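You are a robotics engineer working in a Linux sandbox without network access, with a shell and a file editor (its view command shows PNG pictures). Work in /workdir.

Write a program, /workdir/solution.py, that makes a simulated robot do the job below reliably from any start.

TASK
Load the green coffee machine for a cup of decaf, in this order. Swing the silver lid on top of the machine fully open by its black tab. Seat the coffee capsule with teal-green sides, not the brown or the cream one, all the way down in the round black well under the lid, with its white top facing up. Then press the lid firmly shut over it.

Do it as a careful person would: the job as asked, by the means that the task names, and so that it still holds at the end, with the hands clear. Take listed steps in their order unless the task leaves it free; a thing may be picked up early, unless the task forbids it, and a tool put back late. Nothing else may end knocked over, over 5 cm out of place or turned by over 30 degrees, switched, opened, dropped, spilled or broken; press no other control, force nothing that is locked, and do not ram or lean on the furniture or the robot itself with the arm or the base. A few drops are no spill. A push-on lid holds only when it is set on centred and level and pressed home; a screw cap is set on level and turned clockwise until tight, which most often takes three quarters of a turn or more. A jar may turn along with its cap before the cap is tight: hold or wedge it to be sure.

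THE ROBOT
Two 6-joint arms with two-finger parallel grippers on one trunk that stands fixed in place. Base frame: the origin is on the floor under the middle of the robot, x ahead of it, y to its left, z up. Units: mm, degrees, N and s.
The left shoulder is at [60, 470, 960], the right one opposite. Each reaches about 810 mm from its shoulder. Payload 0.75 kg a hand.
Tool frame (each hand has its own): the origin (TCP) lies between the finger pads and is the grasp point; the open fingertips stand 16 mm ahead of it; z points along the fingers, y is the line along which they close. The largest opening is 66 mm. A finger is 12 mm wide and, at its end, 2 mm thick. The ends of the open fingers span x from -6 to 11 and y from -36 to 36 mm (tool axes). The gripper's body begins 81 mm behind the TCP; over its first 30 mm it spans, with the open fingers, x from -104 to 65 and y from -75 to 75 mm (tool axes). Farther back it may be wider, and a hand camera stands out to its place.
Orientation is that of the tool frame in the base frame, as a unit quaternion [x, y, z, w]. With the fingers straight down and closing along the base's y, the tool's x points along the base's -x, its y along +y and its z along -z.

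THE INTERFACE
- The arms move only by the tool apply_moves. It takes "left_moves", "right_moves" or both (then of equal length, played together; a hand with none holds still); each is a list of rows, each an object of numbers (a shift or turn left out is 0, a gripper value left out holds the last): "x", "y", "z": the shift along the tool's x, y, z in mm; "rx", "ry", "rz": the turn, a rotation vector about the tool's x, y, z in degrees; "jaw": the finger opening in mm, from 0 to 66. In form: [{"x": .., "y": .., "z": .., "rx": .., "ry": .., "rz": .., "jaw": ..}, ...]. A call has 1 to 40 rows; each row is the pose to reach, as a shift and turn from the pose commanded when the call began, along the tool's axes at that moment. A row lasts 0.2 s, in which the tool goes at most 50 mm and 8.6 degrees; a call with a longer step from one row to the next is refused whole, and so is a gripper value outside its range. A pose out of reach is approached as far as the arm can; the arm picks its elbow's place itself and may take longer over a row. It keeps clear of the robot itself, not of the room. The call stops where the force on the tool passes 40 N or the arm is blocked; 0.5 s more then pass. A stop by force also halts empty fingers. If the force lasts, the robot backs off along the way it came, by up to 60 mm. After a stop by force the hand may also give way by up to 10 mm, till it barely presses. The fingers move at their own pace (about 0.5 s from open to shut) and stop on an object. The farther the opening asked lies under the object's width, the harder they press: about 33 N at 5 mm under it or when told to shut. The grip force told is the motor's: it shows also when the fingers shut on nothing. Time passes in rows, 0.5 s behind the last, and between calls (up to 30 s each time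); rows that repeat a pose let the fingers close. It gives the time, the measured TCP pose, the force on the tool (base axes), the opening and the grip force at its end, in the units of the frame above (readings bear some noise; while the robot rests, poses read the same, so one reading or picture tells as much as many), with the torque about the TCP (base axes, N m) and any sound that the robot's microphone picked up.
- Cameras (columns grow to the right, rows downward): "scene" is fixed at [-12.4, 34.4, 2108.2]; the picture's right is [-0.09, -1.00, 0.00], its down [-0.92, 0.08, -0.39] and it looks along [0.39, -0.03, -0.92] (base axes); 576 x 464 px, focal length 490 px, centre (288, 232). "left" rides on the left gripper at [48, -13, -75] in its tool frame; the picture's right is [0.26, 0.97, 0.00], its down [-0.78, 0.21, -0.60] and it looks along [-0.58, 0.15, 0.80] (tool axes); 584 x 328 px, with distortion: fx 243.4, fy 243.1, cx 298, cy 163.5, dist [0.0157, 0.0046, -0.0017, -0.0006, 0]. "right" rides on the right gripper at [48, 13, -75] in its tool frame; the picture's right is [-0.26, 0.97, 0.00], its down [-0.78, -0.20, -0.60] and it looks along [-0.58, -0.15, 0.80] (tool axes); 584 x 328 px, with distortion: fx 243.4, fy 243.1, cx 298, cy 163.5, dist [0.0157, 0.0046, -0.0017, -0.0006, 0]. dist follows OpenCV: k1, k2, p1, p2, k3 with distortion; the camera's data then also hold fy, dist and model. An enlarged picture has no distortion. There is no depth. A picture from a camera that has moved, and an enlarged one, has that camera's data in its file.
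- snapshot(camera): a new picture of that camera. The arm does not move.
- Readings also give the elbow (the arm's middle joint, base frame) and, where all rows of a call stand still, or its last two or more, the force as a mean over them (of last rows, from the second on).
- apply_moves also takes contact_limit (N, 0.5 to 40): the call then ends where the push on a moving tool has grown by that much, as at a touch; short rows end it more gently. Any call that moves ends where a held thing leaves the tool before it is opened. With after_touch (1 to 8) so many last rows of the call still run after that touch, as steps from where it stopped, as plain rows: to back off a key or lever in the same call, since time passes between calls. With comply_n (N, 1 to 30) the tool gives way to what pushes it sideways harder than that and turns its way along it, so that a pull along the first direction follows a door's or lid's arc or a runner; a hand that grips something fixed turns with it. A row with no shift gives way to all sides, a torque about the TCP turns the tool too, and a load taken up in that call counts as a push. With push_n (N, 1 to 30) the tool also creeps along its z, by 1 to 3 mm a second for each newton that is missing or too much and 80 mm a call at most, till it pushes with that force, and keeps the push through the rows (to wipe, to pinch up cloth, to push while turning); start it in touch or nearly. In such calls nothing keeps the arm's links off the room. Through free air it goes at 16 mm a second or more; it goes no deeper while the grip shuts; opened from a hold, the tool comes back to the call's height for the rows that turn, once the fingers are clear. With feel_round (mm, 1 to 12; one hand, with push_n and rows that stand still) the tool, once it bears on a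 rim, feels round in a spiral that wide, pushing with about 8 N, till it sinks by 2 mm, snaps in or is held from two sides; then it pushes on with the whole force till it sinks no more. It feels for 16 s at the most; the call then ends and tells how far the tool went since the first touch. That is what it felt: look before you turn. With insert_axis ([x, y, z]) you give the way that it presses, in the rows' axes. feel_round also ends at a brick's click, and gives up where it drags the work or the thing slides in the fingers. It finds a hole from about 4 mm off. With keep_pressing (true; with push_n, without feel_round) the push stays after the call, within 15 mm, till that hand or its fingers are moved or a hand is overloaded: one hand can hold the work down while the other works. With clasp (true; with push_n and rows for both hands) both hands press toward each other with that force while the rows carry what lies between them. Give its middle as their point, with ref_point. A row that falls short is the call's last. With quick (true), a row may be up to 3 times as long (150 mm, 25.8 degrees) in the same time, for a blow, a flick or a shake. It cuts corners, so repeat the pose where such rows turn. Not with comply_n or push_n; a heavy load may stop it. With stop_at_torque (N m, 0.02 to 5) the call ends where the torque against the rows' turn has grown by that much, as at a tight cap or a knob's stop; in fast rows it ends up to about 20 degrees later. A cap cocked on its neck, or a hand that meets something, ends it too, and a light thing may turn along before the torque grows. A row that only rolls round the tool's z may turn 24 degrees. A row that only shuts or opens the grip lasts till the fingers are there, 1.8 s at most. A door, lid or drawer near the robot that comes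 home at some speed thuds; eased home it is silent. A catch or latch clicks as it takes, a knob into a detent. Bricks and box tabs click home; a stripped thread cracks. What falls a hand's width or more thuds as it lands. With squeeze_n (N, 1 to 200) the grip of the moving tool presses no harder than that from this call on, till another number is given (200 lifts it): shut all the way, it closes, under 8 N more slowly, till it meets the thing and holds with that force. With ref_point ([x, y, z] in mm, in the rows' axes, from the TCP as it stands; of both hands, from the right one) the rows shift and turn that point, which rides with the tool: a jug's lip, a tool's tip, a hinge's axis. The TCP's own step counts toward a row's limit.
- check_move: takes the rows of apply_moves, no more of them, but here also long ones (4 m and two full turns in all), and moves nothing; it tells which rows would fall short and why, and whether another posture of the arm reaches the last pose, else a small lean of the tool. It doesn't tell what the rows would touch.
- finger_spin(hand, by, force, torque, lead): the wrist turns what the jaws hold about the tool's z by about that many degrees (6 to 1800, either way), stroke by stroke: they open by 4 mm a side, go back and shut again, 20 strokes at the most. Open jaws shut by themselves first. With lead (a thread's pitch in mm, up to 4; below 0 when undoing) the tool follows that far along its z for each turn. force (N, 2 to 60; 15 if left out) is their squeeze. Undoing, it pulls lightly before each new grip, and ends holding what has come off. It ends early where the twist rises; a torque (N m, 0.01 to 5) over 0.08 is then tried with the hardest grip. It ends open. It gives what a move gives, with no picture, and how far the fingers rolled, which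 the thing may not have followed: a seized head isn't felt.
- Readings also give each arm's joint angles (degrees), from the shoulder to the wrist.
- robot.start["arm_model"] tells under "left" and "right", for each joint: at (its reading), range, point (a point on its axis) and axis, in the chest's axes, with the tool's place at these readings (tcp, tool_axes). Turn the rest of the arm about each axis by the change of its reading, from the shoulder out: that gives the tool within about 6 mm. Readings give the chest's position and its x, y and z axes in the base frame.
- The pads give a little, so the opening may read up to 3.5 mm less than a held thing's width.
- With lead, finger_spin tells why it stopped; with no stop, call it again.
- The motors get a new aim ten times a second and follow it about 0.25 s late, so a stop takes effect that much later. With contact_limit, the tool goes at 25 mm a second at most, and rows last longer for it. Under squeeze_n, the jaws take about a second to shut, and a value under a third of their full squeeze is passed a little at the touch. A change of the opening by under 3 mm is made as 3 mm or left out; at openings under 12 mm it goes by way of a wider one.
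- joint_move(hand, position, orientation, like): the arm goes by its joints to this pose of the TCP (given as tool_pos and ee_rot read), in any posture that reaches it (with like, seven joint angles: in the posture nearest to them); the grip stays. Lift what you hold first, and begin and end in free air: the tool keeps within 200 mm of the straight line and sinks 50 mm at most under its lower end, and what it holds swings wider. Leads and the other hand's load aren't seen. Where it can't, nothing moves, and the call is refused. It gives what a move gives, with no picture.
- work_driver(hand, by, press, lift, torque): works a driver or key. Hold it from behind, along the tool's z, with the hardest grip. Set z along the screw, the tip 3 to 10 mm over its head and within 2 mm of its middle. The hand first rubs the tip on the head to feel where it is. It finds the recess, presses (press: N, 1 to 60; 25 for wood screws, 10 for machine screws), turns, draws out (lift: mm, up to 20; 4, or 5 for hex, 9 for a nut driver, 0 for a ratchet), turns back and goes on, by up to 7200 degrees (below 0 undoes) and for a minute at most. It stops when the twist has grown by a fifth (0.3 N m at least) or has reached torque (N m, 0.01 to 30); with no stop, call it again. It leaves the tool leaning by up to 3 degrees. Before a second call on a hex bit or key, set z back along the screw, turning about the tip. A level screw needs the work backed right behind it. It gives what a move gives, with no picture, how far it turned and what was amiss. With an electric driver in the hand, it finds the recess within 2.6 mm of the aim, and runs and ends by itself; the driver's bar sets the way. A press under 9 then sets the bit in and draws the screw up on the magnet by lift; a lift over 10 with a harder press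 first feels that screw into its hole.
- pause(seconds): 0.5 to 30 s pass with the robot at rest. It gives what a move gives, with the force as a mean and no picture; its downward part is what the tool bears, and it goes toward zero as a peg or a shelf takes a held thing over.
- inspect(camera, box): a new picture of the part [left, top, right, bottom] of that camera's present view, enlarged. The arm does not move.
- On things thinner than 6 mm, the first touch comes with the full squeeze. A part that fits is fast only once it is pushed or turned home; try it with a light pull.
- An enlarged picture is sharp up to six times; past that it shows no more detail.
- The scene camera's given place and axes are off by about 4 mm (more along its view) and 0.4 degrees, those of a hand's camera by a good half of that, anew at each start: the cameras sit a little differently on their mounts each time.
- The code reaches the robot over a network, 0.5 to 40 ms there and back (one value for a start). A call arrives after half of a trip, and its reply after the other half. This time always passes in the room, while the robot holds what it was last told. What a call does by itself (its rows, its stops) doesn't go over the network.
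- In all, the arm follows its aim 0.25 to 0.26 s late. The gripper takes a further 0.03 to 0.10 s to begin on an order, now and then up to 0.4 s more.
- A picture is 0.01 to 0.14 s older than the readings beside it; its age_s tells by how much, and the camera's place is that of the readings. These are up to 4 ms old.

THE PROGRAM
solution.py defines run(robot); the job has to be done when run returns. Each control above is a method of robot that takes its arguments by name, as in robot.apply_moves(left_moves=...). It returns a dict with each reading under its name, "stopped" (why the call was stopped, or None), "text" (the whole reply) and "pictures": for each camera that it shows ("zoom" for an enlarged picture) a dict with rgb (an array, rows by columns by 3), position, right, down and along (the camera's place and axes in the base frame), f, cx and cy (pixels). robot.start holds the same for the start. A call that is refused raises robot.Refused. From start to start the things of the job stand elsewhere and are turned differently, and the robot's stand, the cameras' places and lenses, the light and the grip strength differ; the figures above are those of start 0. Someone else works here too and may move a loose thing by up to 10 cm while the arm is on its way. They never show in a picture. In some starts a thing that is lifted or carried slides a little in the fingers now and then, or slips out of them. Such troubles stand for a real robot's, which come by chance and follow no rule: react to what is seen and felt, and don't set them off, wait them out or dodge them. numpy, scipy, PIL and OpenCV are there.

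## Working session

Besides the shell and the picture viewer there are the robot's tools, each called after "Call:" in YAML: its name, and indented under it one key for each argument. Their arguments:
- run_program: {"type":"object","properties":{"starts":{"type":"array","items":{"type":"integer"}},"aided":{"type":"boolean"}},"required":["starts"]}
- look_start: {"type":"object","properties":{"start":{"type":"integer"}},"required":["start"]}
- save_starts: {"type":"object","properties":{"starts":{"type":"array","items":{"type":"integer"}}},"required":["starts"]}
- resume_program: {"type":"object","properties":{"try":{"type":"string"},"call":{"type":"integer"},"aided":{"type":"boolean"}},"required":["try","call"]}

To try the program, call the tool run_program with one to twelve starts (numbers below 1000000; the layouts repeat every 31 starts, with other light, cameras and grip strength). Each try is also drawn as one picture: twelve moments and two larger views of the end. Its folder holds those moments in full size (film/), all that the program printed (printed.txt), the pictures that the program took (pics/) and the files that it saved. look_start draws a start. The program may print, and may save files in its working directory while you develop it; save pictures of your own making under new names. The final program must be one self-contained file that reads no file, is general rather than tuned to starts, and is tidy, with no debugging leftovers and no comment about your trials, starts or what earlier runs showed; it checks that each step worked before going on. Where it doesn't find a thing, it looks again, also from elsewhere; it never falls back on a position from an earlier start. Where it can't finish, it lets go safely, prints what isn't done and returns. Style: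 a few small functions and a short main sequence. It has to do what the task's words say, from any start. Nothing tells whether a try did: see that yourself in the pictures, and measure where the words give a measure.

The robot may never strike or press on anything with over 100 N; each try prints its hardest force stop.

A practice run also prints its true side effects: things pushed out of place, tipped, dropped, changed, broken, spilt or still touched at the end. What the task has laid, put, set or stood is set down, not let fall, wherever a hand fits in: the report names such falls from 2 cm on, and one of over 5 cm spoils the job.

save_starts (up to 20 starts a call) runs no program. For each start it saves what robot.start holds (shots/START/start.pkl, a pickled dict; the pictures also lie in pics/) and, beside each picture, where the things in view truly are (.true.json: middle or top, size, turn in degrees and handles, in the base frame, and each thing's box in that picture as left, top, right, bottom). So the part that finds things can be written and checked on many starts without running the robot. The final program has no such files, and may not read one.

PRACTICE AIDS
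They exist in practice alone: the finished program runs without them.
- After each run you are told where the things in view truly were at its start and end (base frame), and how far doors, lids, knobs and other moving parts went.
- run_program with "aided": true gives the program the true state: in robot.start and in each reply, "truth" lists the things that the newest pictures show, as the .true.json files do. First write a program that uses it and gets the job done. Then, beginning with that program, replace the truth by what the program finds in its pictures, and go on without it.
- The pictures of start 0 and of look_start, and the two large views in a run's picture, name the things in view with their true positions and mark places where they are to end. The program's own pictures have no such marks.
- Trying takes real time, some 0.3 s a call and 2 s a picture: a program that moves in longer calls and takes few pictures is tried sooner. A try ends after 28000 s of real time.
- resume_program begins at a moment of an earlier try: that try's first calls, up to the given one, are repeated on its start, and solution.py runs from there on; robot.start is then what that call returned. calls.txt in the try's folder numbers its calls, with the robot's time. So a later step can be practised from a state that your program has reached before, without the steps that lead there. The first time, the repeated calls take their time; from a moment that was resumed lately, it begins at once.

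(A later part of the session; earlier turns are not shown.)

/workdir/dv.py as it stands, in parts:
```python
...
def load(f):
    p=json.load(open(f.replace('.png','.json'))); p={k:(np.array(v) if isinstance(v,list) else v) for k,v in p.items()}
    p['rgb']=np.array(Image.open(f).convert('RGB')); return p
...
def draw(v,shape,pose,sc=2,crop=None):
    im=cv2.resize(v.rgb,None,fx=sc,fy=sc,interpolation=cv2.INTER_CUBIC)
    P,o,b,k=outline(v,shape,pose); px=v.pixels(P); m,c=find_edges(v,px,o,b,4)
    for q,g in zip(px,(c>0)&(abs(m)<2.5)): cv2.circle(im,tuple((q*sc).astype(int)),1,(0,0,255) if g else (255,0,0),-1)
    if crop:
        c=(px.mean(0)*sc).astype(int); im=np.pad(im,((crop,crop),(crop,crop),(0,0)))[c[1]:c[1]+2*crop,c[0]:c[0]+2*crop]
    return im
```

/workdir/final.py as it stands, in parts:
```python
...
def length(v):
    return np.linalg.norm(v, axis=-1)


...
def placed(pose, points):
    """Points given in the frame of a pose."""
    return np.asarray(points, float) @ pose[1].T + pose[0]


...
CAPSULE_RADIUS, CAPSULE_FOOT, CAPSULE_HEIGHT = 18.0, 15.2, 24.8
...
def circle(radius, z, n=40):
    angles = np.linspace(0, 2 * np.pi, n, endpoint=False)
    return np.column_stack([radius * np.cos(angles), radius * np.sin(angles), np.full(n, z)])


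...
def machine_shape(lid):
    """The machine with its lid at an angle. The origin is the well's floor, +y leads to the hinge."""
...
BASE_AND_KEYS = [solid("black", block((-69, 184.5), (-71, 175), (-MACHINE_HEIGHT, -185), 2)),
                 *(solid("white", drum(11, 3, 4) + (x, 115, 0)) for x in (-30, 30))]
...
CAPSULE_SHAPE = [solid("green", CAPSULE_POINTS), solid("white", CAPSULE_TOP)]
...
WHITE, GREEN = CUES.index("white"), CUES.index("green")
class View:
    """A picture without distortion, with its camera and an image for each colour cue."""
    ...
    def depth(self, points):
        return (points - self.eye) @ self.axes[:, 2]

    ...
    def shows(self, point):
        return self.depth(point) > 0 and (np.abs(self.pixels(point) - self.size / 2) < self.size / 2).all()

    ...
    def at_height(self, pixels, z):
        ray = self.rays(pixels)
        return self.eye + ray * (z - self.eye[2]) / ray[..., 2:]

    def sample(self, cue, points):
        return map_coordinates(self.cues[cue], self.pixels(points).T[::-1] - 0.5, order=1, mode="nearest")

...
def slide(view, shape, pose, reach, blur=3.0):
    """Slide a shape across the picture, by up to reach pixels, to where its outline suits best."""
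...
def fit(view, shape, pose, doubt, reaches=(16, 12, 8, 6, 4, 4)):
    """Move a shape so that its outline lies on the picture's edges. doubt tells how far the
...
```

Call:
run_program:
  starts: [2027,2028,2029,2030,2031,2032,2033,2034,2035,2036,2037,2038]

```text
start 2027: the program ran to its end; ended at 260 s after 642 calls; force stops 0; side effects: none; picture: runs/033_start2027/film.png
truly, at the start (base frame, mm): coffee machine lid middle [440.0, 51.0, 1173.0], turned to -0.0 degrees (shut 0.0, open 100.0); decaf coffee capsule middle [407.0, -356.0, 948.0], turned -118.0 degrees; coffee machine capsule well top [440.0, 55.0, 1136.0], turned 0.0 degrees; coffee machine plug middle [340.0, 323.0, 1026.0], turned 0.0 degrees; coffee machine cord middle [356.0, 277.0, 951.0]; coffee machine small cup key middle [410.0, 170.0, 1138.0], slid to -0.0 (shut 0.0, open 2.0); coffee machine large cup key middle [470.0, 170.0, 1138.0], slid to -0.0 (shut 0.0, open 2.0); coffee machine middle [497.0, 105.0, 1052.0], turned 0.0 degrees; stirring spoon middle [480.0, -160.0, 940.0], turned -165.0 degrees; coffee machine tank middle [568.0, 170.0, 1034.0], turned 0.0 degrees; milk frother plug middle [680.0, 323.0, 1026.0], turned 0.0 degrees
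truly, at the end (base frame, mm): coffee machine lid middle [440.0, 104.0, 1217.0], turned to 100.0 degrees (shut 0.0, open 100.0); decaf coffee capsule middle [446.0, 55.0, 1148.0], turned -41.0 degrees; coffee machine capsule well top [440.0, 55.0, 1136.0], turned 0.0 degrees; coffee machine plug middle [340.0, 323.0, 1026.0], turned 0.0 degrees; coffee machine small cup key middle [410.0, 170.0, 1138.0], slid to -0.0 (shut 0.0, open 2.0); coffee machine large cup key middle [470.0, 170.0, 1138.0], slid to -0.0 (shut 0.0, open 2.0); coffee machine cord middle [356.0, 277.0, 951.0]; coffee machine middle [497.0, 105.0, 1052.0], turned 0.0 degrees; coffee machine tank middle [568.0, 170.0, 1034.0], turned 0.0 degrees
truly, parts that move: coffee machine lid turns from 0 (shut) to 100 (open) degrees: -0 at the start, -0 to 100 on the way, 100 at the end; coffee machine small cup key slides from 0 (shut) to 2 (open) mm: -0 at the start, -0 to -0 on the way, -0 at the end; coffee machine large cup key slides from 0 (shut) to 2 (open) mm: -0 at the start, -0 to -0 on the way, -0 at the end; milk frother start key slides from 0 (shut) to 2 (open) mm: -0 at the start, -0 to -0 on the way, -0 at the end
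load_capsule: the right hand's camera does not show the thing where it was
load_capsule: the teal capsule is not to be seen
load_capsule: the teal capsule is not to be seen
load_capsule: the teal capsule is not to be seen
load_capsule: the teal capsule is not to be seen
load_capsule: the teal capsule is not to be seen
Not done: seat the capsule, shut the lid

start 2028: the program ran to its end; ended at 189 s after 157 calls; force stops 1, the hardest at 40 N; side effects: none; picture: runs/033_start2028/film.png
truly, at the start (base frame, mm): coffee machine lid middle [490.0, 101.0, 1173.0], turned to -0.0 degrees (shut 0.0, open 100.0); decaf coffee capsule middle [549.0, -294.0, 948.0], turned -112.0 degrees; coffee machine capsule well top [490.0, 105.0, 1136.0], turned 0.0 degrees; coffee machine plug middle [390.0, 373.0, 1026.0], turned 0.0 degrees; coffee machine cord middle [406.0, 327.0, 951.0]; coffee machine small cup key middle [460.0, 220.0, 1138.0], slid to -0.0 (shut 0.0, open 2.0); coffee machine large cup key middle [520.0, 220.0, 1138.0], slid to -0.0 (shut 0.0, open 2.0); coffee machine middle [547.0, 155.0, 1052.0], turned 0.0 degrees; coffee machine tank middle [618.0, 220.0, 1034.0], turned 0.0 degrees
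truly, at the end (base frame, mm): coffee machine lid middle [490.0, 101.0, 1173.0], turned to -0.0 degrees (shut 0.0, open 100.0); decaf coffee capsule middle [489.0, 105.0, 1148.0], turned -47.0 degrees; coffee machine capsule well top [490.0, 105.0, 1136.0], turned 0.0 degrees; coffee machine plug middle [390.0, 373.0, 1026.0], turned 0.0 degrees; coffee machine small cup key middle [460.0, 220.0, 1138.0], slid to -0.0 (shut 0.0, open 2.0); coffee machine large cup key middle [520.0, 220.0, 1138.0], slid to -0.0 (shut 0.0, open 2.0); coffee machine cord middle [406.0, 327.0, 951.0]; coffee machine middle [548.0, 155.0, 1052.0], turned 0.0 degrees; coffee machine tank middle [618.0, 220.0, 1034.0], turned 0.0 degrees
truly, parts that move: coffee machine lid turns from 0 (shut) to 100 (open) degrees: -0 at the start, -0 to 100 on the way, -0 at the end; coffee machine small cup key slides from 0 (shut) to 2 (open) mm: -0 at the start, -0 to -0 on the way, -0 at the end; coffee machine large cup key slides from 0 (shut) to 2 (open) mm: -0 at the start, -0 to -0 on the way, -0 at the end; milk frother start key slides from 0 (shut) to 2 (open) mm: -0 at the start, -0 to -0 on the way, -0 at the end
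load_capsule: the right hand's camera does not show the thing where it was
The machine is loaded and shut.

start 2029: the program ran to its end; ended at 174 s after 143 calls; force stops 0; side effects: none; picture: runs/033_start2029/film.png
truly, at the start (base frame, mm): coffee machine lid middle [440.0, 51.0, 1173.0], turned to -0.0 degrees (shut 0.0, open 100.0); decaf coffee capsule middle [354.0, -392.0, 948.0], turned -104.0 degrees; coffee machine capsule well top [440.0, 55.0, 1136.0], turned 0.0 degrees; coffee machine plug middle [340.0, 323.0, 1026.0], turned 0.0 degrees; coffee machine cord middle [356.0, 277.0, 951.0]; coffee machine small cup key middle [410.0, 170.0, 1138.0], slid to -0.0 (shut 0.0, open 2.0); coffee machine large cup key middle [470.0, 170.0, 1138.0], slid to -0.0 (shut 0.0, open 2.0); coffee machine middle [497.0, 105.0, 1052.0], turned 0.0 degrees; stirring spoon middle [480.0, -160.0, 940.0], turned -165.0 degrees; coffee machine tank middle [568.0, 170.0, 1034.0], turned 0.0 degrees; milk frother plug middle [680.0, 323.0, 1026.0], turned 0.0 degrees; wrapped shortbread middle [570.0, -180.0, 943.0], turned -150.0 degrees
truly, at the end (base frame, mm): coffee machine lid middle [439.0, 52.0, 1173.0], turned to -0.0 degrees (shut 0.0, open 100.0); decaf coffee capsule middle [438.0, 56.0, 1148.0], turned -26.0 degrees; coffee machine capsule well top [439.0, 55.0, 1136.0], turned 0.0 degrees; coffee machine plug middle [340.0, 323.0, 1026.0], turned 0.0 degrees; coffee machine small cup key middle [410.0, 170.0, 1138.0], slid to -0.0 (shut 0.0, open 2.0); coffee machine large cup key middle [470.0, 170.0, 1138.0], slid to -0.0 (shut 0.0, open 2.0); coffee machine cord middle [356.0, 277.0, 951.0]; coffee machine middle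 [497.0, 105.0, 1052.0], turned 0.0 degrees; coffee machine tank middle [568.0, 170.0, 1034.0], turned 0.0 degrees
truly, parts that move: coffee machine lid turns from 0 (shut) to 100 (open) degrees: -0 at the start, -0 to 100 on the way, -0 at the end; coffee machine small cup key slides from 0 (shut) to 2 (open) mm: -0 at the start, -0 to -0 on the way, -0 at the end; coffee machine large cup key slides from 0 (shut) to 2 (open) mm: -0 at the start, -0 to -0 on the way, -0 at the end
The machine is loaded and shut.

start 2030: the program ran to its end; ended at 173 s after 143 calls; force stops 0; side effects: none; picture: runs/033_start2030/film.png
truly, at the start (base frame, mm): coffee machine lid middle [440.0, 51.0, 1173.0], turned to -0.0 degrees (shut 0.0, open 100.0); decaf coffee capsule middle [348.0, -409.0, 948.0], turned 147.0 degrees; coffee machine capsule well top [440.0, 55.0, 1136.0], turned 0.0 degrees; coffee machine plug middle [340.0, 323.0, 1026.0], turned 0.0 degrees; coffee machine cord middle [356.0, 277.0, 951.0]; coffee machine small cup key middle [410.0, 170.0, 1138.0], slid to -0.0 (shut 0.0, open 2.0); coffee machine large cup key middle [470.0, 170.0, 1138.0], slid to -0.0 (shut 0.0, open 2.0); coffee machine middle [497.0, 105.0, 1052.0], turned 0.0 degrees; stirring spoon middle [480.0, -160.0, 940.0], turned -165.0 degrees; coffee machine tank middle [568.0, 170.0, 1034.0], turned 0.0 degrees; milk frother plug middle [680.0, 323.0, 1026.0], turned 0.0 degrees
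truly, at the end (base frame, mm): coffee machine lid middle [437.0, 52.0, 1173.0], turned to -0.0 degrees (shut 0.0, open 100.0); decaf coffee capsule middle [436.0, 56.0, 1148.0], turned -129.0 degrees; coffee machine capsule well top [437.0, 55.0, 1136.0], turned -1.0 degrees; coffee machine plug middle [340.0, 323.0, 1026.0], turned 0.0 degrees; coffee machine small cup key middle [409.0, 171.0, 1138.0], slid to -0.0 (shut 0.0, open 2.0); coffee machine large cup key middle [469.0, 170.0, 1138.0], slid to -0.0 (shut 0.0, open 2.0); coffee machine cord middle [356.0, 277.0, 951.0]; coffee machine middle [495.0, 104.0, 1052.0], turned -1.0 degrees; coffee machine tank middle [567.0, 168.0, 1034.0], turned -1.0 degrees
truly, parts that move: coffee machine lid turns from 0 (shut) to 100 (open) degrees: -0 at the start, -0 to 100 on the way, -0 at the end; coffee machine small cup key slides from 0 (shut) to 2 (open) mm: -0 at the start, -0 to -0 on the way, -0 at the end; coffee machine large cup key slides from 0 (shut) to 2 (open) mm: -0 at the start, -0 to -0 on the way, -0 at the end
The machine is loaded and shut.

start 2031: the program ran to its end; ended at 186 s after 160 calls; force stops 0; side effects: none; picture: runs/033_start2031/film.png
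truly, at the start (base frame, mm): coffee machine lid middle [440.0, 51.0, 1173.0], turned to -0.0 degrees (shut 0.0, open 100.0); decaf coffee capsule middle [287.0, -282.0, 948.0], turned -128.0 degrees; coffee machine capsule well top [440.0, 55.0, 1136.0], turned 0.0 degrees; coffee machine plug middle [340.0, 323.0, 1026.0], turned 0.0 degrees; coffee machine cord middle [356.0, 277.0, 951.0]; coffee machine small cup key middle [410.0, 170.0, 1138.0], slid to -0.0 (shut 0.0, open 2.0); coffee machine large cup key middle [470.0, 170.0, 1138.0], slid to -0.0 (shut 0.0, open 2.0); coffee machine middle [497.0, 105.0, 1052.0], turned 0.0 degrees; stirring spoon middle [480.0, -160.0, 940.0], turned -165.0 degrees; coffee machine tank middle [568.0, 170.0, 1034.0], turned 0.0 degrees; milk frother plug middle [680.0, 323.0, 1026.0], turned 0.0 degrees
truly, at the end (base frame, mm): coffee machine lid middle [440.0, 52.0, 1173.0], turned to -0.0 degrees (shut 0.0, open 100.0); decaf coffee capsule middle [440.0, 58.0, 1148.0], turned -20.0 degrees; coffee machine capsule well top [440.0, 55.0, 1136.0], turned 0.0 degrees; coffee machine plug middle [340.0, 323.0, 1026.0], turned 0.0 degrees; coffee machine small cup key middle [410.0, 170.0, 1138.0], slid to -0.0 (shut 0.0, open 2.0); coffee machine large cup key middle [470.0, 170.0, 1138.0], slid to -0.0 (shut 0.0, open 2.0); coffee machine cord middle [356.0, 277.0, 951.0]; coffee machine middle [497.0, 105.0, 1052.0], turned 0.0 degrees; coffee machine tank middle [568.0, 170.0, 1034.0], turned 0.0 degrees
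truly, parts that move: coffee machine lid turns from 0 (shut) to 100 (open) degrees: -0 at the start, -0 to 100 on the way, -0 at the end; coffee machine small cup key slides from 0 (shut) to 2 (open) mm: -0 at the start, -0 to -0 on the way, -0 at the end; coffee machine large cup key slides from 0 (shut) to 2 (open) mm: -0 at the start, -0 to -0 on the way, -0 at the end; milk frother start key slides from 0 (shut) to 2 (open) mm: -0 at the start, -0 to -0 on the way, -0 at the end
load_capsule: the left hand's camera does not show the thing where it was
The machine is loaded and shut.

start 2032: the program ran to its end; ended at 173 s after 150 calls; force stops 0; side effects: none; picture: runs/033_start2032/film.png
truly, at the start (base frame, mm): coffee machine lid middle [590.0, 201.0, 1173.0], turned to -0.0 degrees (shut 0.0, open 100.0); decaf coffee capsule middle [482.0, -130.0, 948.0], turned -156.0 degrees; coffee machine capsule well top [590.0, 205.0, 1136.0], turned 0.0 degrees; coffee machine plug middle [490.0, 473.0, 1026.0], turned 0.0 degrees; coffee machine cord middle [506.0, 427.0, 951.0]; coffee machine small cup key middle [560.0, 320.0, 1138.0], slid to -0.0 (shut 0.0, open 2.0); coffee machine large cup key middle [620.0, 320.0, 1138.0], slid to -0.0 (shut 0.0, open 2.0); coffee machine middle [647.0, 255.0, 1052.0], turned 0.0 degrees
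truly, at the end (base frame, mm): coffee machine lid middle [588.0, 202.0, 1173.0], turned to -0.0 degrees (shut 0.0, open 100.0); decaf coffee capsule middle [590.0, 207.0, 1148.0], turned -101.0 degrees; coffee machine capsule well top [588.0, 205.0, 1136.0], turned -1.0 degrees; coffee machine small cup key middle [559.0, 321.0, 1138.0], slid to -0.0 (shut 0.0, open 2.0); coffee machine plug middle [490.0, 473.0, 1026.0], turned 0.0 degrees; coffee machine large cup key middle [619.0, 320.0, 1138.0], slid to -0.0 (shut 0.0, open 2.0); coffee machine cord middle [506.0, 427.0, 951.0]; coffee machine middle [646.0, 255.0, 1052.0], turned -1.0 degrees
truly, parts that move: coffee machine lid turns from 0 (shut) to 100 (open) degrees: -0 at the start, -0 to 100 on the way, -0 at the end; coffee machine small cup key slides from 0 (shut) to 2 (open) mm: -0 at the start, -0 to -0 on the way, -0 at the end; coffee machine large cup key slides from 0 (shut) to 2 (open) mm: -0 at the start, -0 to -0 on the way, -0 at the end; milk frother start key slides from 0 (shut) to 2 (open) mm: -0 at the start, -0 to -0 on the way, -0 at the end
The machine is loaded and shut.

start 2033: the program ran to its end; ended at 179 s after 150 calls; force stops 0; side effects: none; picture: runs/033_start2033/film.png
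truly, at the start (base frame, mm): coffee machine lid middle [440.0, 51.0, 1173.0], turned to -0.0 degrees (shut 0.0, open 100.0); decaf coffee capsule middle [345.0, -290.0, 948.0], turned 25.0 degrees; coffee machine capsule well top [440.0, 55.0, 1136.0], turned 0.0 degrees; coffee machine plug middle [340.0, 323.0, 1026.0], turned 0.0 degrees; coffee machine cord middle [356.0, 277.0, 951.0]; coffee machine small cup key middle [410.0, 170.0, 1138.0], slid to -0.0 (shut 0.0, open 2.0); coffee machine large cup key middle [470.0, 170.0, 1138.0], slid to -0.0 (shut 0.0, open 2.0); coffee machine middle [497.0, 105.0, 1052.0], turned 0.0 degrees; stirring spoon middle [480.0, -160.0, 940.0], turned -165.0 degrees; coffee machine tank middle [568.0, 170.0, 1034.0], turned 0.0 degrees; milk frother plug middle [680.0, 323.0, 1026.0], turned 0.0 degrees
truly, at the end (base frame, mm): coffee machine lid middle [439.0, 51.0, 1173.0], turned to -0.0 degrees (shut 0.0, open 100.0); decaf coffee capsule middle [439.0, 55.0, 1148.0], turned 101.0 degrees; coffee machine capsule well top [439.0, 55.0, 1136.0], turned 0.0 degrees; coffee machine plug middle [340.0, 323.0, 1026.0], turned 0.0 degrees; coffee machine small cup key middle [409.0, 170.0, 1138.0], slid to -0.0 (shut 0.0, open 2.0); coffee machine large cup key middle [469.0, 170.0, 1138.0], slid to -0.0 (shut 0.0, open 2.0); coffee machine cord middle [356.0, 277.0, 951.0]; coffee machine middle [497.0, 104.0, 1052.0], turned 0.0 degrees; coffee machine tank middle [567.0, 169.0, 1034.0], turned 0.0 degrees
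truly, parts that move: coffee machine lid turns from 0 (shut) to 100 (open) degrees: -0 at the start, -0 to 100 on the way, -0 at the end; coffee machine small cup key slides from 0 (shut) to 2 (open) mm: -0 at the start, -0 to -0 on the way, -0 at the end; coffee machine large cup key slides from 0 (shut) to 2 (open) mm: -0 at the start, -0 to -0 on the way, -0 at the end
The machine is loaded and shut.

start 2034: the program ran to its end; ended at 170 s after 145 calls; force stops 0; side effects: none; picture: runs/033_start2034/film.png
truly, at the start (base frame, mm): coffee machine lid middle [490.0, 101.0, 1173.0], turned to -0.0 degrees (shut 0.0, open 100.0); decaf coffee capsule middle [373.0, -291.0, 948.0], turned -156.0 degrees; coffee machine capsule well top [490.0, 105.0, 1136.0], turned 0.0 degrees; coffee machine plug middle [390.0, 373.0, 1026.0], turned 0.0 degrees; coffee machine cord middle [406.0, 327.0, 951.0]; coffee machine small cup key middle [460.0, 220.0, 1138.0], slid to -0.0 (shut 0.0, open 2.0); coffee machine large cup key middle [520.0, 220.0, 1138.0], slid to -0.0 (shut 0.0, open 2.0); coffee machine middle [547.0, 155.0, 1052.0], turned 0.0 degrees; coffee machine tank middle [618.0, 220.0, 1034.0], turned 0.0 degrees
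truly, at the end (base frame, mm): coffee machine lid middle [490.0, 101.0, 1173.0], turned to -0.0 degrees (shut 0.0, open 100.0); decaf coffee capsule middle [488.0, 105.0, 1148.0], turned -95.0 degrees; coffee machine capsule well top [490.0, 105.0, 1136.0], turned 0.0 degrees; coffee machine plug middle [390.0, 373.0, 1026.0], turned 0.0 degrees; coffee machine small cup key middle [460.0, 220.0, 1138.0], slid to -0.0 (shut 0.0, open 2.0); coffee machine large cup key middle [520.0, 220.0, 1138.0], slid to -0.0 (shut 0.0, open 2.0); coffee machine cord middle [406.0, 327.0, 951.0]; coffee machine middle [547.0, 155.0, 1052.0], turned 0.0 degrees; coffee machine tank middle [618.0, 220.0, 1034.0], turned 0.0 degrees
truly, parts that move: coffee machine lid turns from 0 (shut) to 100 (open) degrees: -0 at the start, -0 to 100 on the way, -0 at the end; coffee machine small cup key slides from 0 (shut) to 2 (open) mm: -0 at the start, -0 to -0 on the way, -0 at the end; coffee machine large cup key slides from 0 (shut) to 2 (open) mm: -0 at the start, -0 to -0 on the way, -0 at the end
The machine is loaded and shut.

start 2035: the program ran to its end; ended at 186 s after 160 calls; force stops 0; side effects: none; picture: runs/033_start2035/film.png
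truly, at the start (base frame, mm): coffee machine lid middle [440.0, 101.0, 1173.0], turned to -0.0 degrees (shut 0.0, open 100.0); decaf coffee capsule middle [402.0, -228.0, 948.0], turned -83.0 degrees; coffee machine capsule well top [440.0, 105.0, 1136.0], turned 0.0 degrees; coffee machine plug middle [340.0, 373.0, 1026.0], turned 0.0 degrees; coffee machine cord middle [356.0, 327.0, 951.0]; coffee machine small cup key middle [410.0, 220.0, 1138.0], slid to -0.0 (shut 0.0, open 2.0); coffee machine large cup key middle [470.0, 220.0, 1138.0], slid to -0.0 (shut 0.0, open 2.0); coffee machine middle [497.0, 155.0, 1052.0], turned 0.0 degrees; coffee machine tank middle [568.0, 220.0, 1034.0], turned 0.0 degrees; milk frother plug middle [680.0, 373.0, 1026.0], turned 0.0 degrees
truly, at the end (base frame, mm): coffee machine lid middle [441.0, 101.0, 1173.0], turned to -0.0 degrees (shut 0.0, open 100.0); coffee machine capsule well top [441.0, 104.0, 1136.0], turned 0.0 degrees; coffee machine plug middle [340.0, 373.0, 1026.0], turned 0.0 degrees; coffee machine small cup key middle [411.0, 219.0, 1138.0], slid to -0.0 (shut 0.0, open 2.0); coffee machine large cup key middle [471.0, 219.0, 1138.0], slid to -0.0 (shut 0.0, open 2.0); coffee machine cord middle [356.0, 326.0, 951.0]; coffee machine middle [498.0, 155.0, 1052.0], turned 0.0 degrees; coffee machine tank middle [569.0, 220.0, 1034.0], turned 0.0 degrees
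truly, parts that move: coffee machine lid turns from 0 (shut) to 100 (open) degrees: -0 at the start, -0 to 100 on the way, -0 at the end; coffee machine small cup key slides from 0 (shut) to 2 (open) mm: -0 at the start, -0 to -0 on the way, -0 at the end; coffee machine large cup key slides from 0 (shut) to 2 (open) mm: -0 at the start, -0 to -0 on the way, -0 at the end; milk frother start key slides from 0 (shut) to 2 (open) mm: -0 at the start, -0 to -0 on the way, -0 at the end
load_capsule: the right hand's camera does not show the thing where it was
The machine is loaded and shut.

start 2036: the program ran to its end; ended at 192 s after 167 calls; force stops 0; side effects: none; picture: runs/033_start2036/film.png
truly, at the start (base frame, mm): coffee machine lid middle [590.0, 201.0, 1173.0], turned to -0.0 degrees (shut 0.0, open 100.0); decaf coffee capsule middle [495.0, -244.0, 948.0], turned 170.0 degrees; coffee machine capsule well top [590.0, 205.0, 1136.0], turned 0.0 degrees; coffee machine plug middle [490.0, 473.0, 1026.0], turned 0.0 degrees; coffee machine cord middle [506.0, 427.0, 951.0]; coffee machine small cup key middle [560.0, 320.0, 1138.0], slid to -0.0 (shut 0.0, open 2.0); coffee machine large cup key middle [620.0, 320.0, 1138.0], slid to -0.0 (shut 0.0, open 2.0); coffee machine middle [647.0, 255.0, 1052.0], turned 0.0 degrees
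truly, at the end (base frame, mm): coffee machine lid middle [586.0, 202.0, 1173.0], turned to -0.0 degrees (shut 0.0, open 100.0); decaf coffee capsule middle [588.0, 209.0, 1148.0], turned -142.0 degrees; coffee machine capsule well top [586.0, 206.0, 1136.0], turned -1.0 degrees; coffee machine small cup key middle [559.0, 321.0, 1138.0], slid to -0.0 (shut 0.0, open 2.0); coffee machine plug middle [490.0, 473.0, 1026.0], turned 0.0 degrees; coffee machine large cup key middle [619.0, 320.0, 1138.0], slid to -0.0 (shut 0.0, open 2.0); coffee machine cord middle [506.0, 427.0, 951.0]; coffee machine middle [645.0, 254.0, 1052.0], turned -1.0 degrees
truly, parts that move: coffee machine lid turns from 0 (shut) to 100 (open) degrees: -0 at the start, -0 to 100 on the way, -0 at the end; coffee machine small cup key slides from 0 (shut) to 2 (open) mm: -0 at the start, -0 to -0 on the way, -0 at the end; coffee machine large cup key slides from 0 (shut) to 2 (open) mm: -0 at the start, -0 to -0 on the way, -0 at the end; milk frother start key slides from 0 (shut) to 2 (open) mm: -0 at the start, -0 to -0 on the way, -0 at the end
load_capsule: the right hand's camera does not show the thing where it was
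The machine is loaded and shut.

start 2037: the program ran to its end; ended at 185 s after 157 calls; force stops 0; side effects: none; picture: runs/033_start2037/film.png
truly, at the start (base frame, mm): coffee machine lid middle [440.0, 51.0, 1173.0], turned to -0.0 degrees (shut 0.0, open 100.0); decaf coffee capsule middle [504.0, -280.0, 948.0], turned 5.0 degrees; coffee machine capsule well top [440.0, 55.0, 1136.0], turned 0.0 degrees; coffee machine plug middle [340.0, 323.0, 1026.0], turned 0.0 degrees; coffee machine cord middle [356.0, 277.0, 951.0]; coffee machine small cup key middle [410.0, 170.0, 1138.0], slid to -0.0 (shut 0.0, open 2.0); coffee machine large cup key middle [470.0, 170.0, 1138.0], slid to -0.0 (shut 0.0, open 2.0); coffee machine middle [497.0, 105.0, 1052.0], turned 0.0 degrees; stirring spoon middle [480.0, -160.0, 940.0], turned -165.0 degrees; coffee machine tank middle [568.0, 170.0, 1034.0], turned 0.0 degrees; milk frother plug middle [680.0, 323.0, 1026.0], turned 0.0 degrees
truly, at the end (base frame, mm): coffee machine lid middle [439.0, 52.0, 1173.0], turned to -0.0 degrees (shut 0.0, open 100.0); coffee machine capsule well top [439.0, 56.0, 1136.0], turned 0.0 degrees; coffee machine plug middle [340.0, 323.0, 1026.0], turned 0.0 degrees; coffee machine small cup key middle [410.0, 171.0, 1138.0], slid to -0.0 (shut 0.0, open 2.0); coffee machine large cup key middle [470.0, 171.0, 1138.0], slid to -0.0 (shut 0.0, open 2.0); coffee machine cord middle [356.0, 277.0, 951.0]; coffee machine middle [497.0, 106.0, 1052.0], turned 0.0 degrees; coffee machine tank middle [568.0, 170.0, 1034.0], turned 0.0 degrees
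truly, parts that move: coffee machine lid turns from 0 (shut) to 100 (open) degrees: -0 at the start, -0 to 100 on the way, -0 at the end; coffee machine small cup key slides from 0 (shut) to 2 (open) mm: -0 at the start, -0 to -0 on the way, -0 at the end; coffee machine large cup key slides from 0 (shut) to 2 (open) mm: -0 at the start, -0 to -0 on the way, -0 at the end
load_capsule: the right hand's camera does not show the thing where it was
The machine is loaded and shut.

start 2038: the program ran to its end; ended at 180 s after 150 calls; force stops 0; side effects: none; picture: runs/033_start2038/film.png
truly, at the start (base frame, mm): coffee machine lid middle [590.0, 201.0, 1173.0], turned to -0.0 degrees (shut 0.0, open 100.0); decaf coffee capsule middle [524.0, -234.0, 948.0], turned 143.0 degrees; coffee machine capsule well top [590.0, 205.0, 1136.0], turned 0.0 degrees; coffee machine plug middle [490.0, 473.0, 1026.0], turned 0.0 degrees; coffee machine cord middle [506.0, 427.0, 951.0]; coffee machine small cup key middle [560.0, 320.0, 1138.0], slid to -0.0 (shut 0.0, open 2.0); coffee machine large cup key middle [620.0, 320.0, 1138.0], slid to -0.0 (shut 0.0, open 2.0); coffee machine middle [647.0, 255.0, 1052.0], turned 0.0 degrees
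truly, at the end (base frame, mm): coffee machine lid middle [590.0, 201.0, 1173.0], turned to -0.0 degrees (shut 0.0, open 100.0); decaf coffee capsule middle [590.0, 204.0, 1148.0], turned -142.0 degrees; coffee machine capsule well top [590.0, 205.0, 1136.0], turned 0.0 degrees; coffee machine small cup key middle [560.0, 320.0, 1138.0], slid to -0.0 (shut 0.0, open 2.0); coffee machine plug middle [490.0, 473.0, 1026.0], turned 0.0 degrees; coffee machine large cup key middle [620.0, 320.0, 1138.0], slid to -0.0 (shut 0.0, open 2.0); coffee machine cord middle [506.0, 426.0, 951.0]; coffee machine middle [648.0, 255.0, 1052.0], turned 0.0 degrees
truly, parts that move: coffee machine lid turns from 0 (shut) to 100 (open) degrees: -0 at the start, -0 to 100 on the way, -0 at the end; coffee machine small cup key slides from 0 (shut) to 2 (open) mm: -0 at the start, -0 to -0 on the way, -0 at the end; coffee machine large cup key slides from 0 (shut) to 2 (open) mm: -0 at the start, -0 to -0 on the way, -0 at the end
The machine is loaded and shut.
```

Call:
run_program:
  starts: [2039,2040,2041,2042,2043,2044,2045]

```text
start 2039: the program ran to its end; ended at 170 s after 140 calls; force stops 0; side effects: none; picture: runs/034_start2039/film.png
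truly, at the start (base frame, mm): coffee machine lid middle [440.0, 51.0, 1173.0], turned to -0.0 degrees (shut 0.0, open 100.0); decaf coffee capsule middle [354.0, -334.0, 948.0], turned -162.0 degrees; coffee machine capsule well top [440.0, 55.0, 1136.0], turned 0.0 degrees; coffee machine plug middle [340.0, 323.0, 1026.0], turned 0.0 degrees; coffee machine cord middle [356.0, 277.0, 951.0]; coffee machine small cup key middle [410.0, 170.0, 1138.0], slid to -0.0 (shut 0.0, open 2.0); coffee machine large cup key middle [470.0, 170.0, 1138.0], slid to -0.0 (shut 0.0, open 2.0); coffee machine middle [497.0, 105.0, 1052.0], turned 0.0 degrees; stirring spoon middle [480.0, -160.0, 940.0], turned -165.0 degrees; coffee machine tank middle [568.0, 170.0, 1034.0], turned 0.0 degrees; milk frother plug middle [680.0, 323.0, 1026.0], turned 0.0 degrees; wrapped shortbread middle [570.0, -180.0, 943.0], turned -150.0 degrees
truly, at the end (base frame, mm): coffee machine lid middle [440.0, 51.0, 1173.0], turned to -0.0 degrees (shut 0.0, open 100.0); decaf coffee capsule middle [445.0, 55.0, 1148.0], turned -86.0 degrees; coffee machine capsule well top [440.0, 55.0, 1136.0], turned 0.0 degrees; coffee machine plug middle [340.0, 323.0, 1026.0], turned 0.0 degrees; coffee machine small cup key middle [410.0, 170.0, 1138.0], slid to -0.0 (shut 0.0, open 2.0); coffee machine large cup key middle [470.0, 170.0, 1138.0], slid to -0.0 (shut 0.0, open 2.0); coffee machine cord middle [356.0, 277.0, 951.0]; coffee machine middle [497.0, 105.0, 1052.0], turned 0.0 degrees; coffee machine tank middle [568.0, 170.0, 1034.0], turned 0.0 degrees
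truly, parts that move: coffee machine lid turns from 0 (shut) to 100 (open) degrees: -0 at the start, -0 to 100 on the way, -0 at the end; coffee machine small cup key slides from 0 (shut) to 2 (open) mm: -0 at the start, -0 to -0 on the way, -0 at the end; coffee machine large cup key slides from 0 (shut) to 2 (open) mm: -0 at the start, -0 to -0 on the way, -0 at the end; milk frother start key slides from 0 (shut) to 2 (open) mm: -0 at the start, -0 to -0 on the way, -0 at the end
The machine is loaded and shut.

start 2040: the program ran to its end; ended at 219 s after 188 calls; force stops 0; side effects: none; picture: runs/034_start2040/film.png
truly, at the start (base frame, mm): coffee machine lid middle [440.0, 51.0, 1173.0], turned to -0.0 degrees (shut 0.0, open 100.0); decaf coffee capsule middle [384.0, -318.0, 948.0], turned -23.0 degrees; coffee machine capsule well top [440.0, 55.0, 1136.0], turned 0.0 degrees; coffee machine plug middle [340.0, 323.0, 1026.0], turned 0.0 degrees; coffee machine cord middle [356.0, 277.0, 951.0]; coffee machine small cup key middle [410.0, 170.0, 1138.0], slid to -0.0 (shut 0.0, open 2.0); coffee machine large cup key middle [470.0, 170.0, 1138.0], slid to -0.0 (shut 0.0, open 2.0); coffee machine middle [497.0, 105.0, 1052.0], turned 0.0 degrees; stirring spoon middle [480.0, -160.0, 940.0], turned -165.0 degrees; coffee machine tank middle [568.0, 170.0, 1034.0], turned 0.0 degrees; milk frother plug middle [680.0, 323.0, 1026.0], turned 0.0 degrees
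truly, at the end (base frame, mm): coffee machine lid middle [440.0, 51.0, 1173.0], turned to -0.0 degrees (shut 0.0, open 100.0); coffee machine capsule well top [440.0, 55.0, 1136.0], turned 0.0 degrees; coffee machine plug middle [340.0, 323.0, 1026.0], turned 0.0 degrees; coffee machine small cup key middle [410.0, 170.0, 1138.0], slid to -0.0 (shut 0.0, open 2.0); coffee machine large cup key middle [470.0, 170.0, 1138.0], slid to -0.0 (shut 0.0, open 2.0); coffee machine cord middle [356.0, 277.0, 951.0]; coffee machine middle [497.0, 105.0, 1052.0], turned 0.0 degrees; coffee machine tank middle [568.0, 170.0, 1034.0], turned 0.0 degrees
truly, parts that move: coffee machine lid turns from 0 (shut) to 100 (open) degrees: -0 at the start, -0 to 100 on the way, -0 at the end; coffee machine small cup key slides from 0 (shut) to 2 (open) mm: -0 at the start, -0 to -0 on the way, -0 at the end; coffee machine large cup key slides from 0 (shut) to 2 (open) mm: -0 at the start, -0 to -0 on the way, -0 at the end; milk frother start key slides from 0 (shut) to 2 (open) mm: -0 at the start, -0 to -0 on the way, -0 at the end
load_capsule: the left hand's camera does not show the thing where it was
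The machine is loaded and shut.

start 2041: the program ran to its end; ended at 169 s after 145 calls; force stops 0; side effects: none; picture: runs/034_start2041/film.png
truly, at the start (base frame, mm): coffee machine lid middle [440.0, 51.0, 1173.0], turned to -0.0 degrees (shut 0.0, open 100.0); decaf coffee capsule middle [345.0, -309.0, 948.0], turned 71.0 degrees; coffee machine capsule well top [440.0, 55.0, 1136.0], turned 0.0 degrees; coffee machine plug middle [340.0, 323.0, 1026.0], turned 0.0 degrees; coffee machine cord middle [356.0, 277.0, 951.0]; coffee machine small cup key middle [410.0, 170.0, 1138.0], slid to -0.0 (shut 0.0, open 2.0); coffee machine large cup key middle [470.0, 170.0, 1138.0], slid to -0.0 (shut 0.0, open 2.0); coffee machine middle [497.0, 105.0, 1052.0], turned 0.0 degrees; stirring spoon middle [480.0, -160.0, 940.0], turned -165.0 degrees; coffee machine tank middle [568.0, 170.0, 1034.0], turned 0.0 degrees; milk frother plug middle [680.0, 323.0, 1026.0], turned 0.0 degrees
truly, at the end (base frame, mm): coffee machine lid middle [440.0, 51.0, 1173.0], turned to -0.0 degrees (shut 0.0, open 100.0); decaf coffee capsule middle [440.0, 56.0, 1148.0], turned 143.0 degrees; coffee machine capsule well top [440.0, 55.0, 1136.0], turned 0.0 degrees; coffee machine plug middle [340.0, 323.0, 1026.0], turned 0.0 degrees; coffee machine small cup key middle [410.0, 170.0, 1138.0], slid to -0.0 (shut 0.0, open 2.0); coffee machine large cup key middle [470.0, 170.0, 1138.0], slid to -0.0 (shut 0.0, open 2.0); coffee machine cord middle [356.0, 277.0, 951.0]; coffee machine middle [497.0, 105.0, 1052.0], turned 0.0 degrees; coffee machine tank middle [568.0, 170.0, 1034.0], turned 0.0 degrees
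truly, parts that move: coffee machine lid turns from 0 (shut) to 100 (open) degrees: -0 at the start, -0 to 100 on the way, -0 at the end; coffee machine small cup key slides from 0 (shut) to 2 (open) mm: -0 at the start, -0 to -0 on the way, -0 at the end; coffee machine large cup key slides from 0 (shut) to 2 (open) mm: -0 at the start, -0 to -0 on the way, -0 at the end; milk frother start key slides from 0 (shut) to 2 (open) mm: -0 at the start, -0 to -0 on the way, -0 at the end
The machine is loaded and shut.

start 2042: the program ran to its end; ended at 167 s after 140 calls; force stops 1, the hardest at 40 N; side effects: none; picture: runs/034_start2042/film.png
truly, at the start (base frame, mm): coffee machine lid middle [490.0, 201.0, 1173.0], turned to -0.0 degrees (shut 0.0, open 100.0); decaf coffee capsule middle [437.0, -156.0, 948.0], turned 148.0 degrees; coffee machine capsule well top [490.0, 205.0, 1136.0], turned 0.0 degrees; coffee machine plug middle [390.0, 473.0, 1026.0], turned 0.0 degrees; coffee machine small cup key middle [460.0, 320.0, 1138.0], slid to -0.0 (shut 0.0, open 2.0); coffee machine cord middle [406.0, 427.0, 951.0]; coffee machine large cup key middle [520.0, 320.0, 1138.0], slid to -0.0 (shut 0.0, open 2.0); coffee machine middle [547.0, 255.0, 1052.0], turned 0.0 degrees; coffee machine tank middle [618.0, 320.0, 1034.0], turned 0.0 degrees; milk frother plug middle [730.0, 473.0, 1026.0], turned 0.0 degrees
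truly, at the end (base frame, mm): coffee machine lid middle [490.0, 201.0, 1173.0], turned to -0.0 degrees (shut 0.0, open 100.0); decaf coffee capsule middle [490.0, 205.0, 1148.0], turned -145.0 degrees; coffee machine capsule well top [490.0, 205.0, 1136.0], turned 0.0 degrees; coffee machine small cup key middle [460.0, 319.0, 1138.0], slid to -0.0 (shut 0.0, open 2.0); coffee machine plug middle [390.0, 473.0, 1026.0], turned 0.0 degrees; coffee machine large cup key middle [520.0, 320.0, 1138.0], slid to -0.0 (shut 0.0, open 2.0); coffee machine cord middle [406.0, 426.0, 951.0]; coffee machine middle [548.0, 255.0, 1052.0], turned 0.0 degrees; coffee machine tank middle [618.0, 320.0, 1034.0], turned 0.0 degrees
truly, parts that move: coffee machine lid turns from 0 (shut) to 100 (open) degrees: -0 at the start, -0 to 100 on the way, -0 at the end; coffee machine small cup key slides from 0 (shut) to 2 (open) mm: -0 at the start, -0 to -0 on the way, -0 at the end; coffee machine large cup key slides from 0 (shut) to 2 (open) mm: -0 at the start, -0 to -0 on the way, -0 at the end
The machine is loaded and shut.

start 2043: the program ran to its end; ended at 168 s after 145 calls; force stops 0; side effects: none; picture: runs/034_start2043/film.png
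truly, at the start (base frame, mm): coffee machine lid middle [440.0, 101.0, 1173.0], turned to -0.0 degrees (shut 0.0, open 100.0); decaf coffee capsule middle [444.0, -243.0, 948.0], turned 107.0 degrees; coffee machine capsule well top [440.0, 105.0, 1136.0], turned 0.0 degrees; coffee machine plug middle [340.0, 373.0, 1026.0], turned 0.0 degrees; coffee machine cord middle [356.0, 327.0, 951.0]; coffee machine small cup key middle [410.0, 220.0, 1138.0], slid to -0.0 (shut 0.0, open 2.0); coffee machine large cup key middle [470.0, 220.0, 1138.0], slid to -0.0 (shut 0.0, open 2.0); coffee machine middle [497.0, 155.0, 1052.0], turned 0.0 degrees; coffee machine tank middle [568.0, 220.0, 1034.0], turned 0.0 degrees; milk frother plug middle [680.0, 373.0, 1026.0], turned 0.0 degrees
truly, at the end (base frame, mm): coffee machine lid middle [440.0, 101.0, 1173.0], turned to -0.0 degrees (shut 0.0, open 100.0); decaf coffee capsule middle [440.0, 105.0, 1148.0], turned 175.0 degrees; coffee machine capsule well top [440.0, 105.0, 1136.0], turned 0.0 degrees; coffee machine plug middle [340.0, 373.0, 1026.0], turned 0.0 degrees; coffee machine small cup key middle [410.0, 220.0, 1138.0], slid to -0.0 (shut 0.0, open 2.0); coffee machine large cup key middle [470.0, 220.0, 1138.0], slid to -0.0 (shut 0.0, open 2.0); coffee machine cord middle [356.0, 326.0, 951.0]; coffee machine middle [498.0, 155.0, 1052.0], turned 0.0 degrees; coffee machine tank middle [568.0, 220.0, 1034.0], turned 0.0 degrees
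truly, parts that move: coffee machine lid turns from 0 (shut) to 100 (open) degrees: -0 at the start, -0 to 100 on the way, -0 at the end; coffee machine small cup key slides from 0 (shut) to 2 (open) mm: -0 at the start, -0 to -0 on the way, -0 at the end; coffee machine large cup key slides from 0 (shut) to 2 (open) mm: -0 at the start, -0 to -0 on the way, -0 at the end; milk frother start key slides from 0 (shut) to 2 (open) mm: -0 at the start, -0 to -0 on the way, -0 at the end
The machine is loaded and shut.

start 2044: the program ran to its end; ended at 191 s after 162 calls; force stops 1, the hardest at 40 N; side effects: none; picture: runs/034_start2044/film.png
truly, at the start (base frame, mm): coffee machine lid middle [440.0, 51.0, 1173.0], turned to -0.0 degrees (shut 0.0, open 100.0); decaf coffee capsule middle [442.0, -322.0, 948.0], turned -43.0 degrees; coffee machine capsule well top [440.0, 55.0, 1136.0], turned 0.0 degrees; coffee machine plug middle [340.0, 323.0, 1026.0], turned 0.0 degrees; coffee machine cord middle [356.0, 277.0, 951.0]; coffee machine small cup key middle [410.0, 170.0, 1138.0], slid to -0.0 (shut 0.0, open 2.0); coffee machine large cup key middle [470.0, 170.0, 1138.0], slid to -0.0 (shut 0.0, open 2.0); coffee machine middle [497.0, 105.0, 1052.0], turned 0.0 degrees; stirring spoon middle [480.0, -160.0, 940.0], turned -165.0 degrees; coffee machine tank middle [568.0, 170.0, 1034.0], turned 0.0 degrees; milk frother plug middle [680.0, 323.0, 1026.0], turned 0.0 degrees
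truly, at the end (base frame, mm): coffee machine lid middle [434.0, 50.0, 1173.0], turned to -0.0 degrees (shut 0.0, open 100.0); decaf coffee capsule middle [440.0, 53.0, 1148.0], turned 40.0 degrees; coffee machine capsule well top [434.0, 53.0, 1136.0], turned -2.0 degrees; coffee machine plug middle [340.0, 323.0, 1026.0], turned 0.0 degrees; coffee machine small cup key middle [408.0, 169.0, 1138.0], slid to -0.0 (shut 0.0, open 2.0); coffee machine large cup key middle [468.0, 168.0, 1138.0], slid to -0.0 (shut 0.0, open 2.0); coffee machine cord middle [356.0, 277.0, 951.0]; coffee machine middle [493.0, 102.0, 1052.0], turned -2.0 degrees; coffee machine tank middle [566.0, 165.0, 1034.0], turned -2.0 degrees
truly, parts that move: coffee machine lid turns from 0 (shut) to 100 (open) degrees: -0 at the start, -0 to 100 on the way, -0 at the end; coffee machine small cup key slides from 0 (shut) to 2 (open) mm: -0 at the start, -0 to -0 on the way, -0 at the end; coffee machine large cup key slides from 0 (shut) to 2 (open) mm: -0 at the start, -0 to -0 on the way, -0 at the end; milk frother start key slides from 0 (shut) to 2 (open) mm: -0 at the start, -0 to -0 on the way, -0 at the end
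The machine is loaded and shut.

start 2045: the program ran to its end; ended at 175 s after 151 calls; force stops 0; side effects: none; picture: runs/034_start2045/film.png
truly, at the start (base frame, mm): coffee machine lid middle [440.0, 51.0, 1173.0], turned to -0.0 degrees (shut 0.0, open 100.0); decaf coffee capsule middle [372.0, -290.0, 948.0], turned -136.0 degrees; coffee machine capsule well top [440.0, 55.0, 1136.0], turned 0.0 degrees; coffee machine plug middle [340.0, 323.0, 1026.0], turned 0.0 degrees; coffee machine cord middle [356.0, 277.0, 951.0]; coffee machine small cup key middle [410.0, 170.0, 1138.0], slid to -0.0 (shut 0.0, open 2.0); coffee machine large cup key middle [470.0, 170.0, 1138.0], slid to -0.0 (shut 0.0, open 2.0); coffee machine middle [497.0, 105.0, 1052.0], turned 0.0 degrees; stirring spoon middle [480.0, -160.0, 940.0], turned -165.0 degrees; coffee machine tank middle [568.0, 170.0, 1034.0], turned 0.0 degrees; wrapped shortbread middle [570.0, -180.0, 943.0], turned -150.0 degrees
truly, at the end (base frame, mm): coffee machine lid middle [440.0, 51.0, 1173.0], turned to -0.0 degrees (shut 0.0, open 100.0); decaf coffee capsule middle [442.0, 57.0, 1148.0], turned -68.0 degrees; coffee machine capsule well top [440.0, 55.0, 1136.0], turned 0.0 degrees; coffee machine plug middle [340.0, 323.0, 1026.0], turned 0.0 degrees; coffee machine small cup key middle [410.0, 170.0, 1138.0], slid to -0.0 (shut 0.0, open 2.0); coffee machine large cup key middle [470.0, 170.0, 1138.0], slid to -0.0 (shut 0.0, open 2.0); coffee machine cord middle [356.0, 277.0, 951.0]; coffee machine middle [498.0, 105.0, 1052.0], turned 0.0 degrees; coffee machine tank middle [568.0, 170.0, 1034.0], turned 0.0 degrees
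truly, parts that move: coffee machine lid turns from 0 (shut) to 100 (open) degrees: -0 at the start, -0 to 100 on the way, -0 at the end; coffee machine small cup key slides from 0 (shut) to 2 (open) mm: -0 at the start, -0 to -0 on the way, -0 at the end; coffee machine large cup key slides from 0 (shut) to 2 (open) mm: -0 at the start, -0 to -0 on the way, -0 at the end; milk frother start key slides from 0 (shut) to 2 (open) mm: -0 at the start, -0 to -0 on the way, -0 at the end
The machine is loaded and shut.
```

```bash
cd /workdir && cat > t37.py <<'E'
from dv import *
def seat_pics(run):
    """scene zooms of the lid space"""
    out=[]
    for f in sorted(glob.glob(run+'/pics/*_zoom.png')):
        j=json.load(open(f[:-3]+'json'))
        if j['position'][2]>1500: out.append(f)
    return out
class Rb:
    pass
if __name__=='__main__':
    run='runs/033_start2027'; Zs=seat_pics(run)
    m0=(np.array([440,55,1136.]),np.eye(3)); ims=[]
    L=[f for f in Zs if View(load(f)).shows(m0[0]) and int(f.split('/')[-1][:3])>125][:2]; print(L)
    near=View(load(L[0])); view=View(load(L[1])); shape=machine_shape(100)+BASE_AND_KEYS
    m,_=fit(near,shape,slide(near,shape,m0,40)[0],(40,40,.1,.02,.02,10),(8,6,4,4)); print(m[0])
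    s1,_=slide(view,CAPSULE_SHAPE[1:],m,int(8*view.f[0]/view.depth(m[0])))
    seen,share=fit(view,CAPSULE_SHAPE[1:],s1,(5,5,.1,.1,.1,.1),(6,4,4))
    top=placed(seen,circle(15,CAPSULE_HEIGHT))
    print(share,s1[0]-m[0],seen[0]-m[0],np.median(view.sample(WHITE,top)),np.median(view.sample(GREEN,top)),view.f[0]/view.depth(m[0]))
    Image.fromarray(draw(view,CAPSULE_SHAPE[1:],seen,2,crop=260)).save('v/a.png')
E
python3 t37.py
```

```text
['runs/033_start2027/pics/146_zoom.png', 'runs/033_start2027/pics/147_zoom.png']
[ 434.8   52.  1133.3]
1.0 [ 5.  -0.2  1.8] [ 5.1 -0.   1.8] 1.8501483 0.13174102 2.7607136445666374
```

View /workdir/v/a.png

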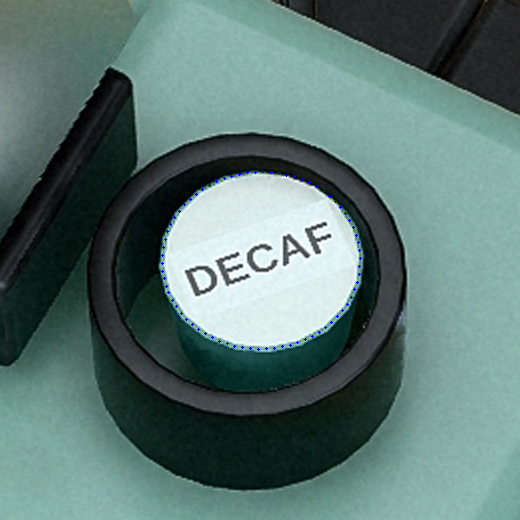

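```bash
cd /workdir && cat > t38.py <<'E'
from dv import *
from multiprocessing import Pool
WELLS=[np.array([x,y,1136.]) for x,y in ((440,55),(440,105),(490,105),(490,55),(590,205),(490,205),(540,155),(540,105),(440,155),(490,155),(540,205),(540,55),(590,105),(590,155),(440,205))]
def one(run):
    out=[]; Zs=sorted(glob.glob(run+'/pics/*_zoom.png')); S=sorted(glob.glob(run+'/pics/*_scene.png'))
    if not S: return out
    num=lambda f:int(f.split('/')[-1].split('_')[0]); J={num(f):(f,json.load(open(f[:-3]+'json'))) for f in Zs}; Sn={num(f) for f in S}
    pairs=[(J[n][0],J[n+1][0]) for n in sorted(J) if n+1 in J and n-1 in Sn and n-2 in Sn and n>25 and J[n][1]['position'][2]>1500 and J[n+1][1]['f']>1.5*J[n][1]['f']]
    if len(pairs)<2: return out
    for a,b in (pairs[0],pairs[-1]):
        near,view=View(load(a)),View(load(b)); shape=machine_shape(100)+BASE_AND_KEYS
        c=view.at_height(view.size/2,1156)+(0,10,-20); m0=(min(WELLS,key=lambda w:length(w-c)),np.eye(3))
        m,sh=fit(near,shape,slide(near,shape,m0,40)[0],(40,40,.1,.02,.02,10),(8,6,4,4))
        if sh<.6: continue
        s1,_=slide(view,CAPSULE_SHAPE[1:],m,int(8*view.f[0]/view.depth(m[0])))
        seen,share=fit(view,CAPSULE_SHAPE[1:],s1,(5,5,.1,.1,.1,.1),(6,4,4))
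        top=placed(seen,circle(15,CAPSULE_HEIGHT)); ref=placed(m,circle(48,0))
        out.append((b,share,length(seen[0]-m[0]),*(np.median(view.sample(k,p)) for p in (top,ref) for k in (WHITE,GREEN))))
    return out
if __name__=='__main__':
    runs=[r for r in sorted(glob.glob('runs/0*')) if int(r[5:8])>=17]
    R=[x for o in Pool(6).map(one,runs) for x in o]; pickle.dump(R,open('v/seat.pkl','wb'))
    A=np.array([r[1:] for r in R]); s=A[:,0]>.8; np.set_printoptions(precision=2)
    B=np.c_[A,A[:,2]/A[:,4],A[:,3]/A[:,5]]
    print('share off Wtop Gtop Wref Gref Wratio Gratio')
    for name,k in (('seated',s),('empty',~s)): print(name,k.sum()); print(np.percentile(B[k],[0,3,50,97,100],axis=0))
E
time python3 t38.py
```

```text
share off Wtop Gtop Wref Gref Wratio Gratio
seated 88
[[ 1.    0.25  1.57 -0.2   0.96  0.    1.   -1.99]
 [ 1.    0.37  1.58 -0.18  1.    0.14  1.18 -0.98]
 [ 1.    1.87  1.84 -0.06  1.37  0.25  1.34 -0.25]
 [ 1.    5.18  2.12  0.02  1.67  0.38  1.67  0.06]
 [ 1.    5.45  2.12  0.13  2.11  0.47  1.81  0.28]]
empty 96
[[  0.12   0.96   0.2   -0.28   0.96  -0.02   0.17  -1.34]
 [  0.32   3.16   0.34   0.06   1.01   0.13   0.31   0.69]
 [  0.59   5.02   0.78   0.3    1.37   0.25   0.57   1.21]
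 [  0.74   8.05   1.18   0.5    1.64   0.38   0.79   2.62]
 [  0.78  11.47   2.1    0.58   2.11   0.47   1.63 173.18]]
real	0m9.302s
user	0m16.702s
sys	0m1.037s
```

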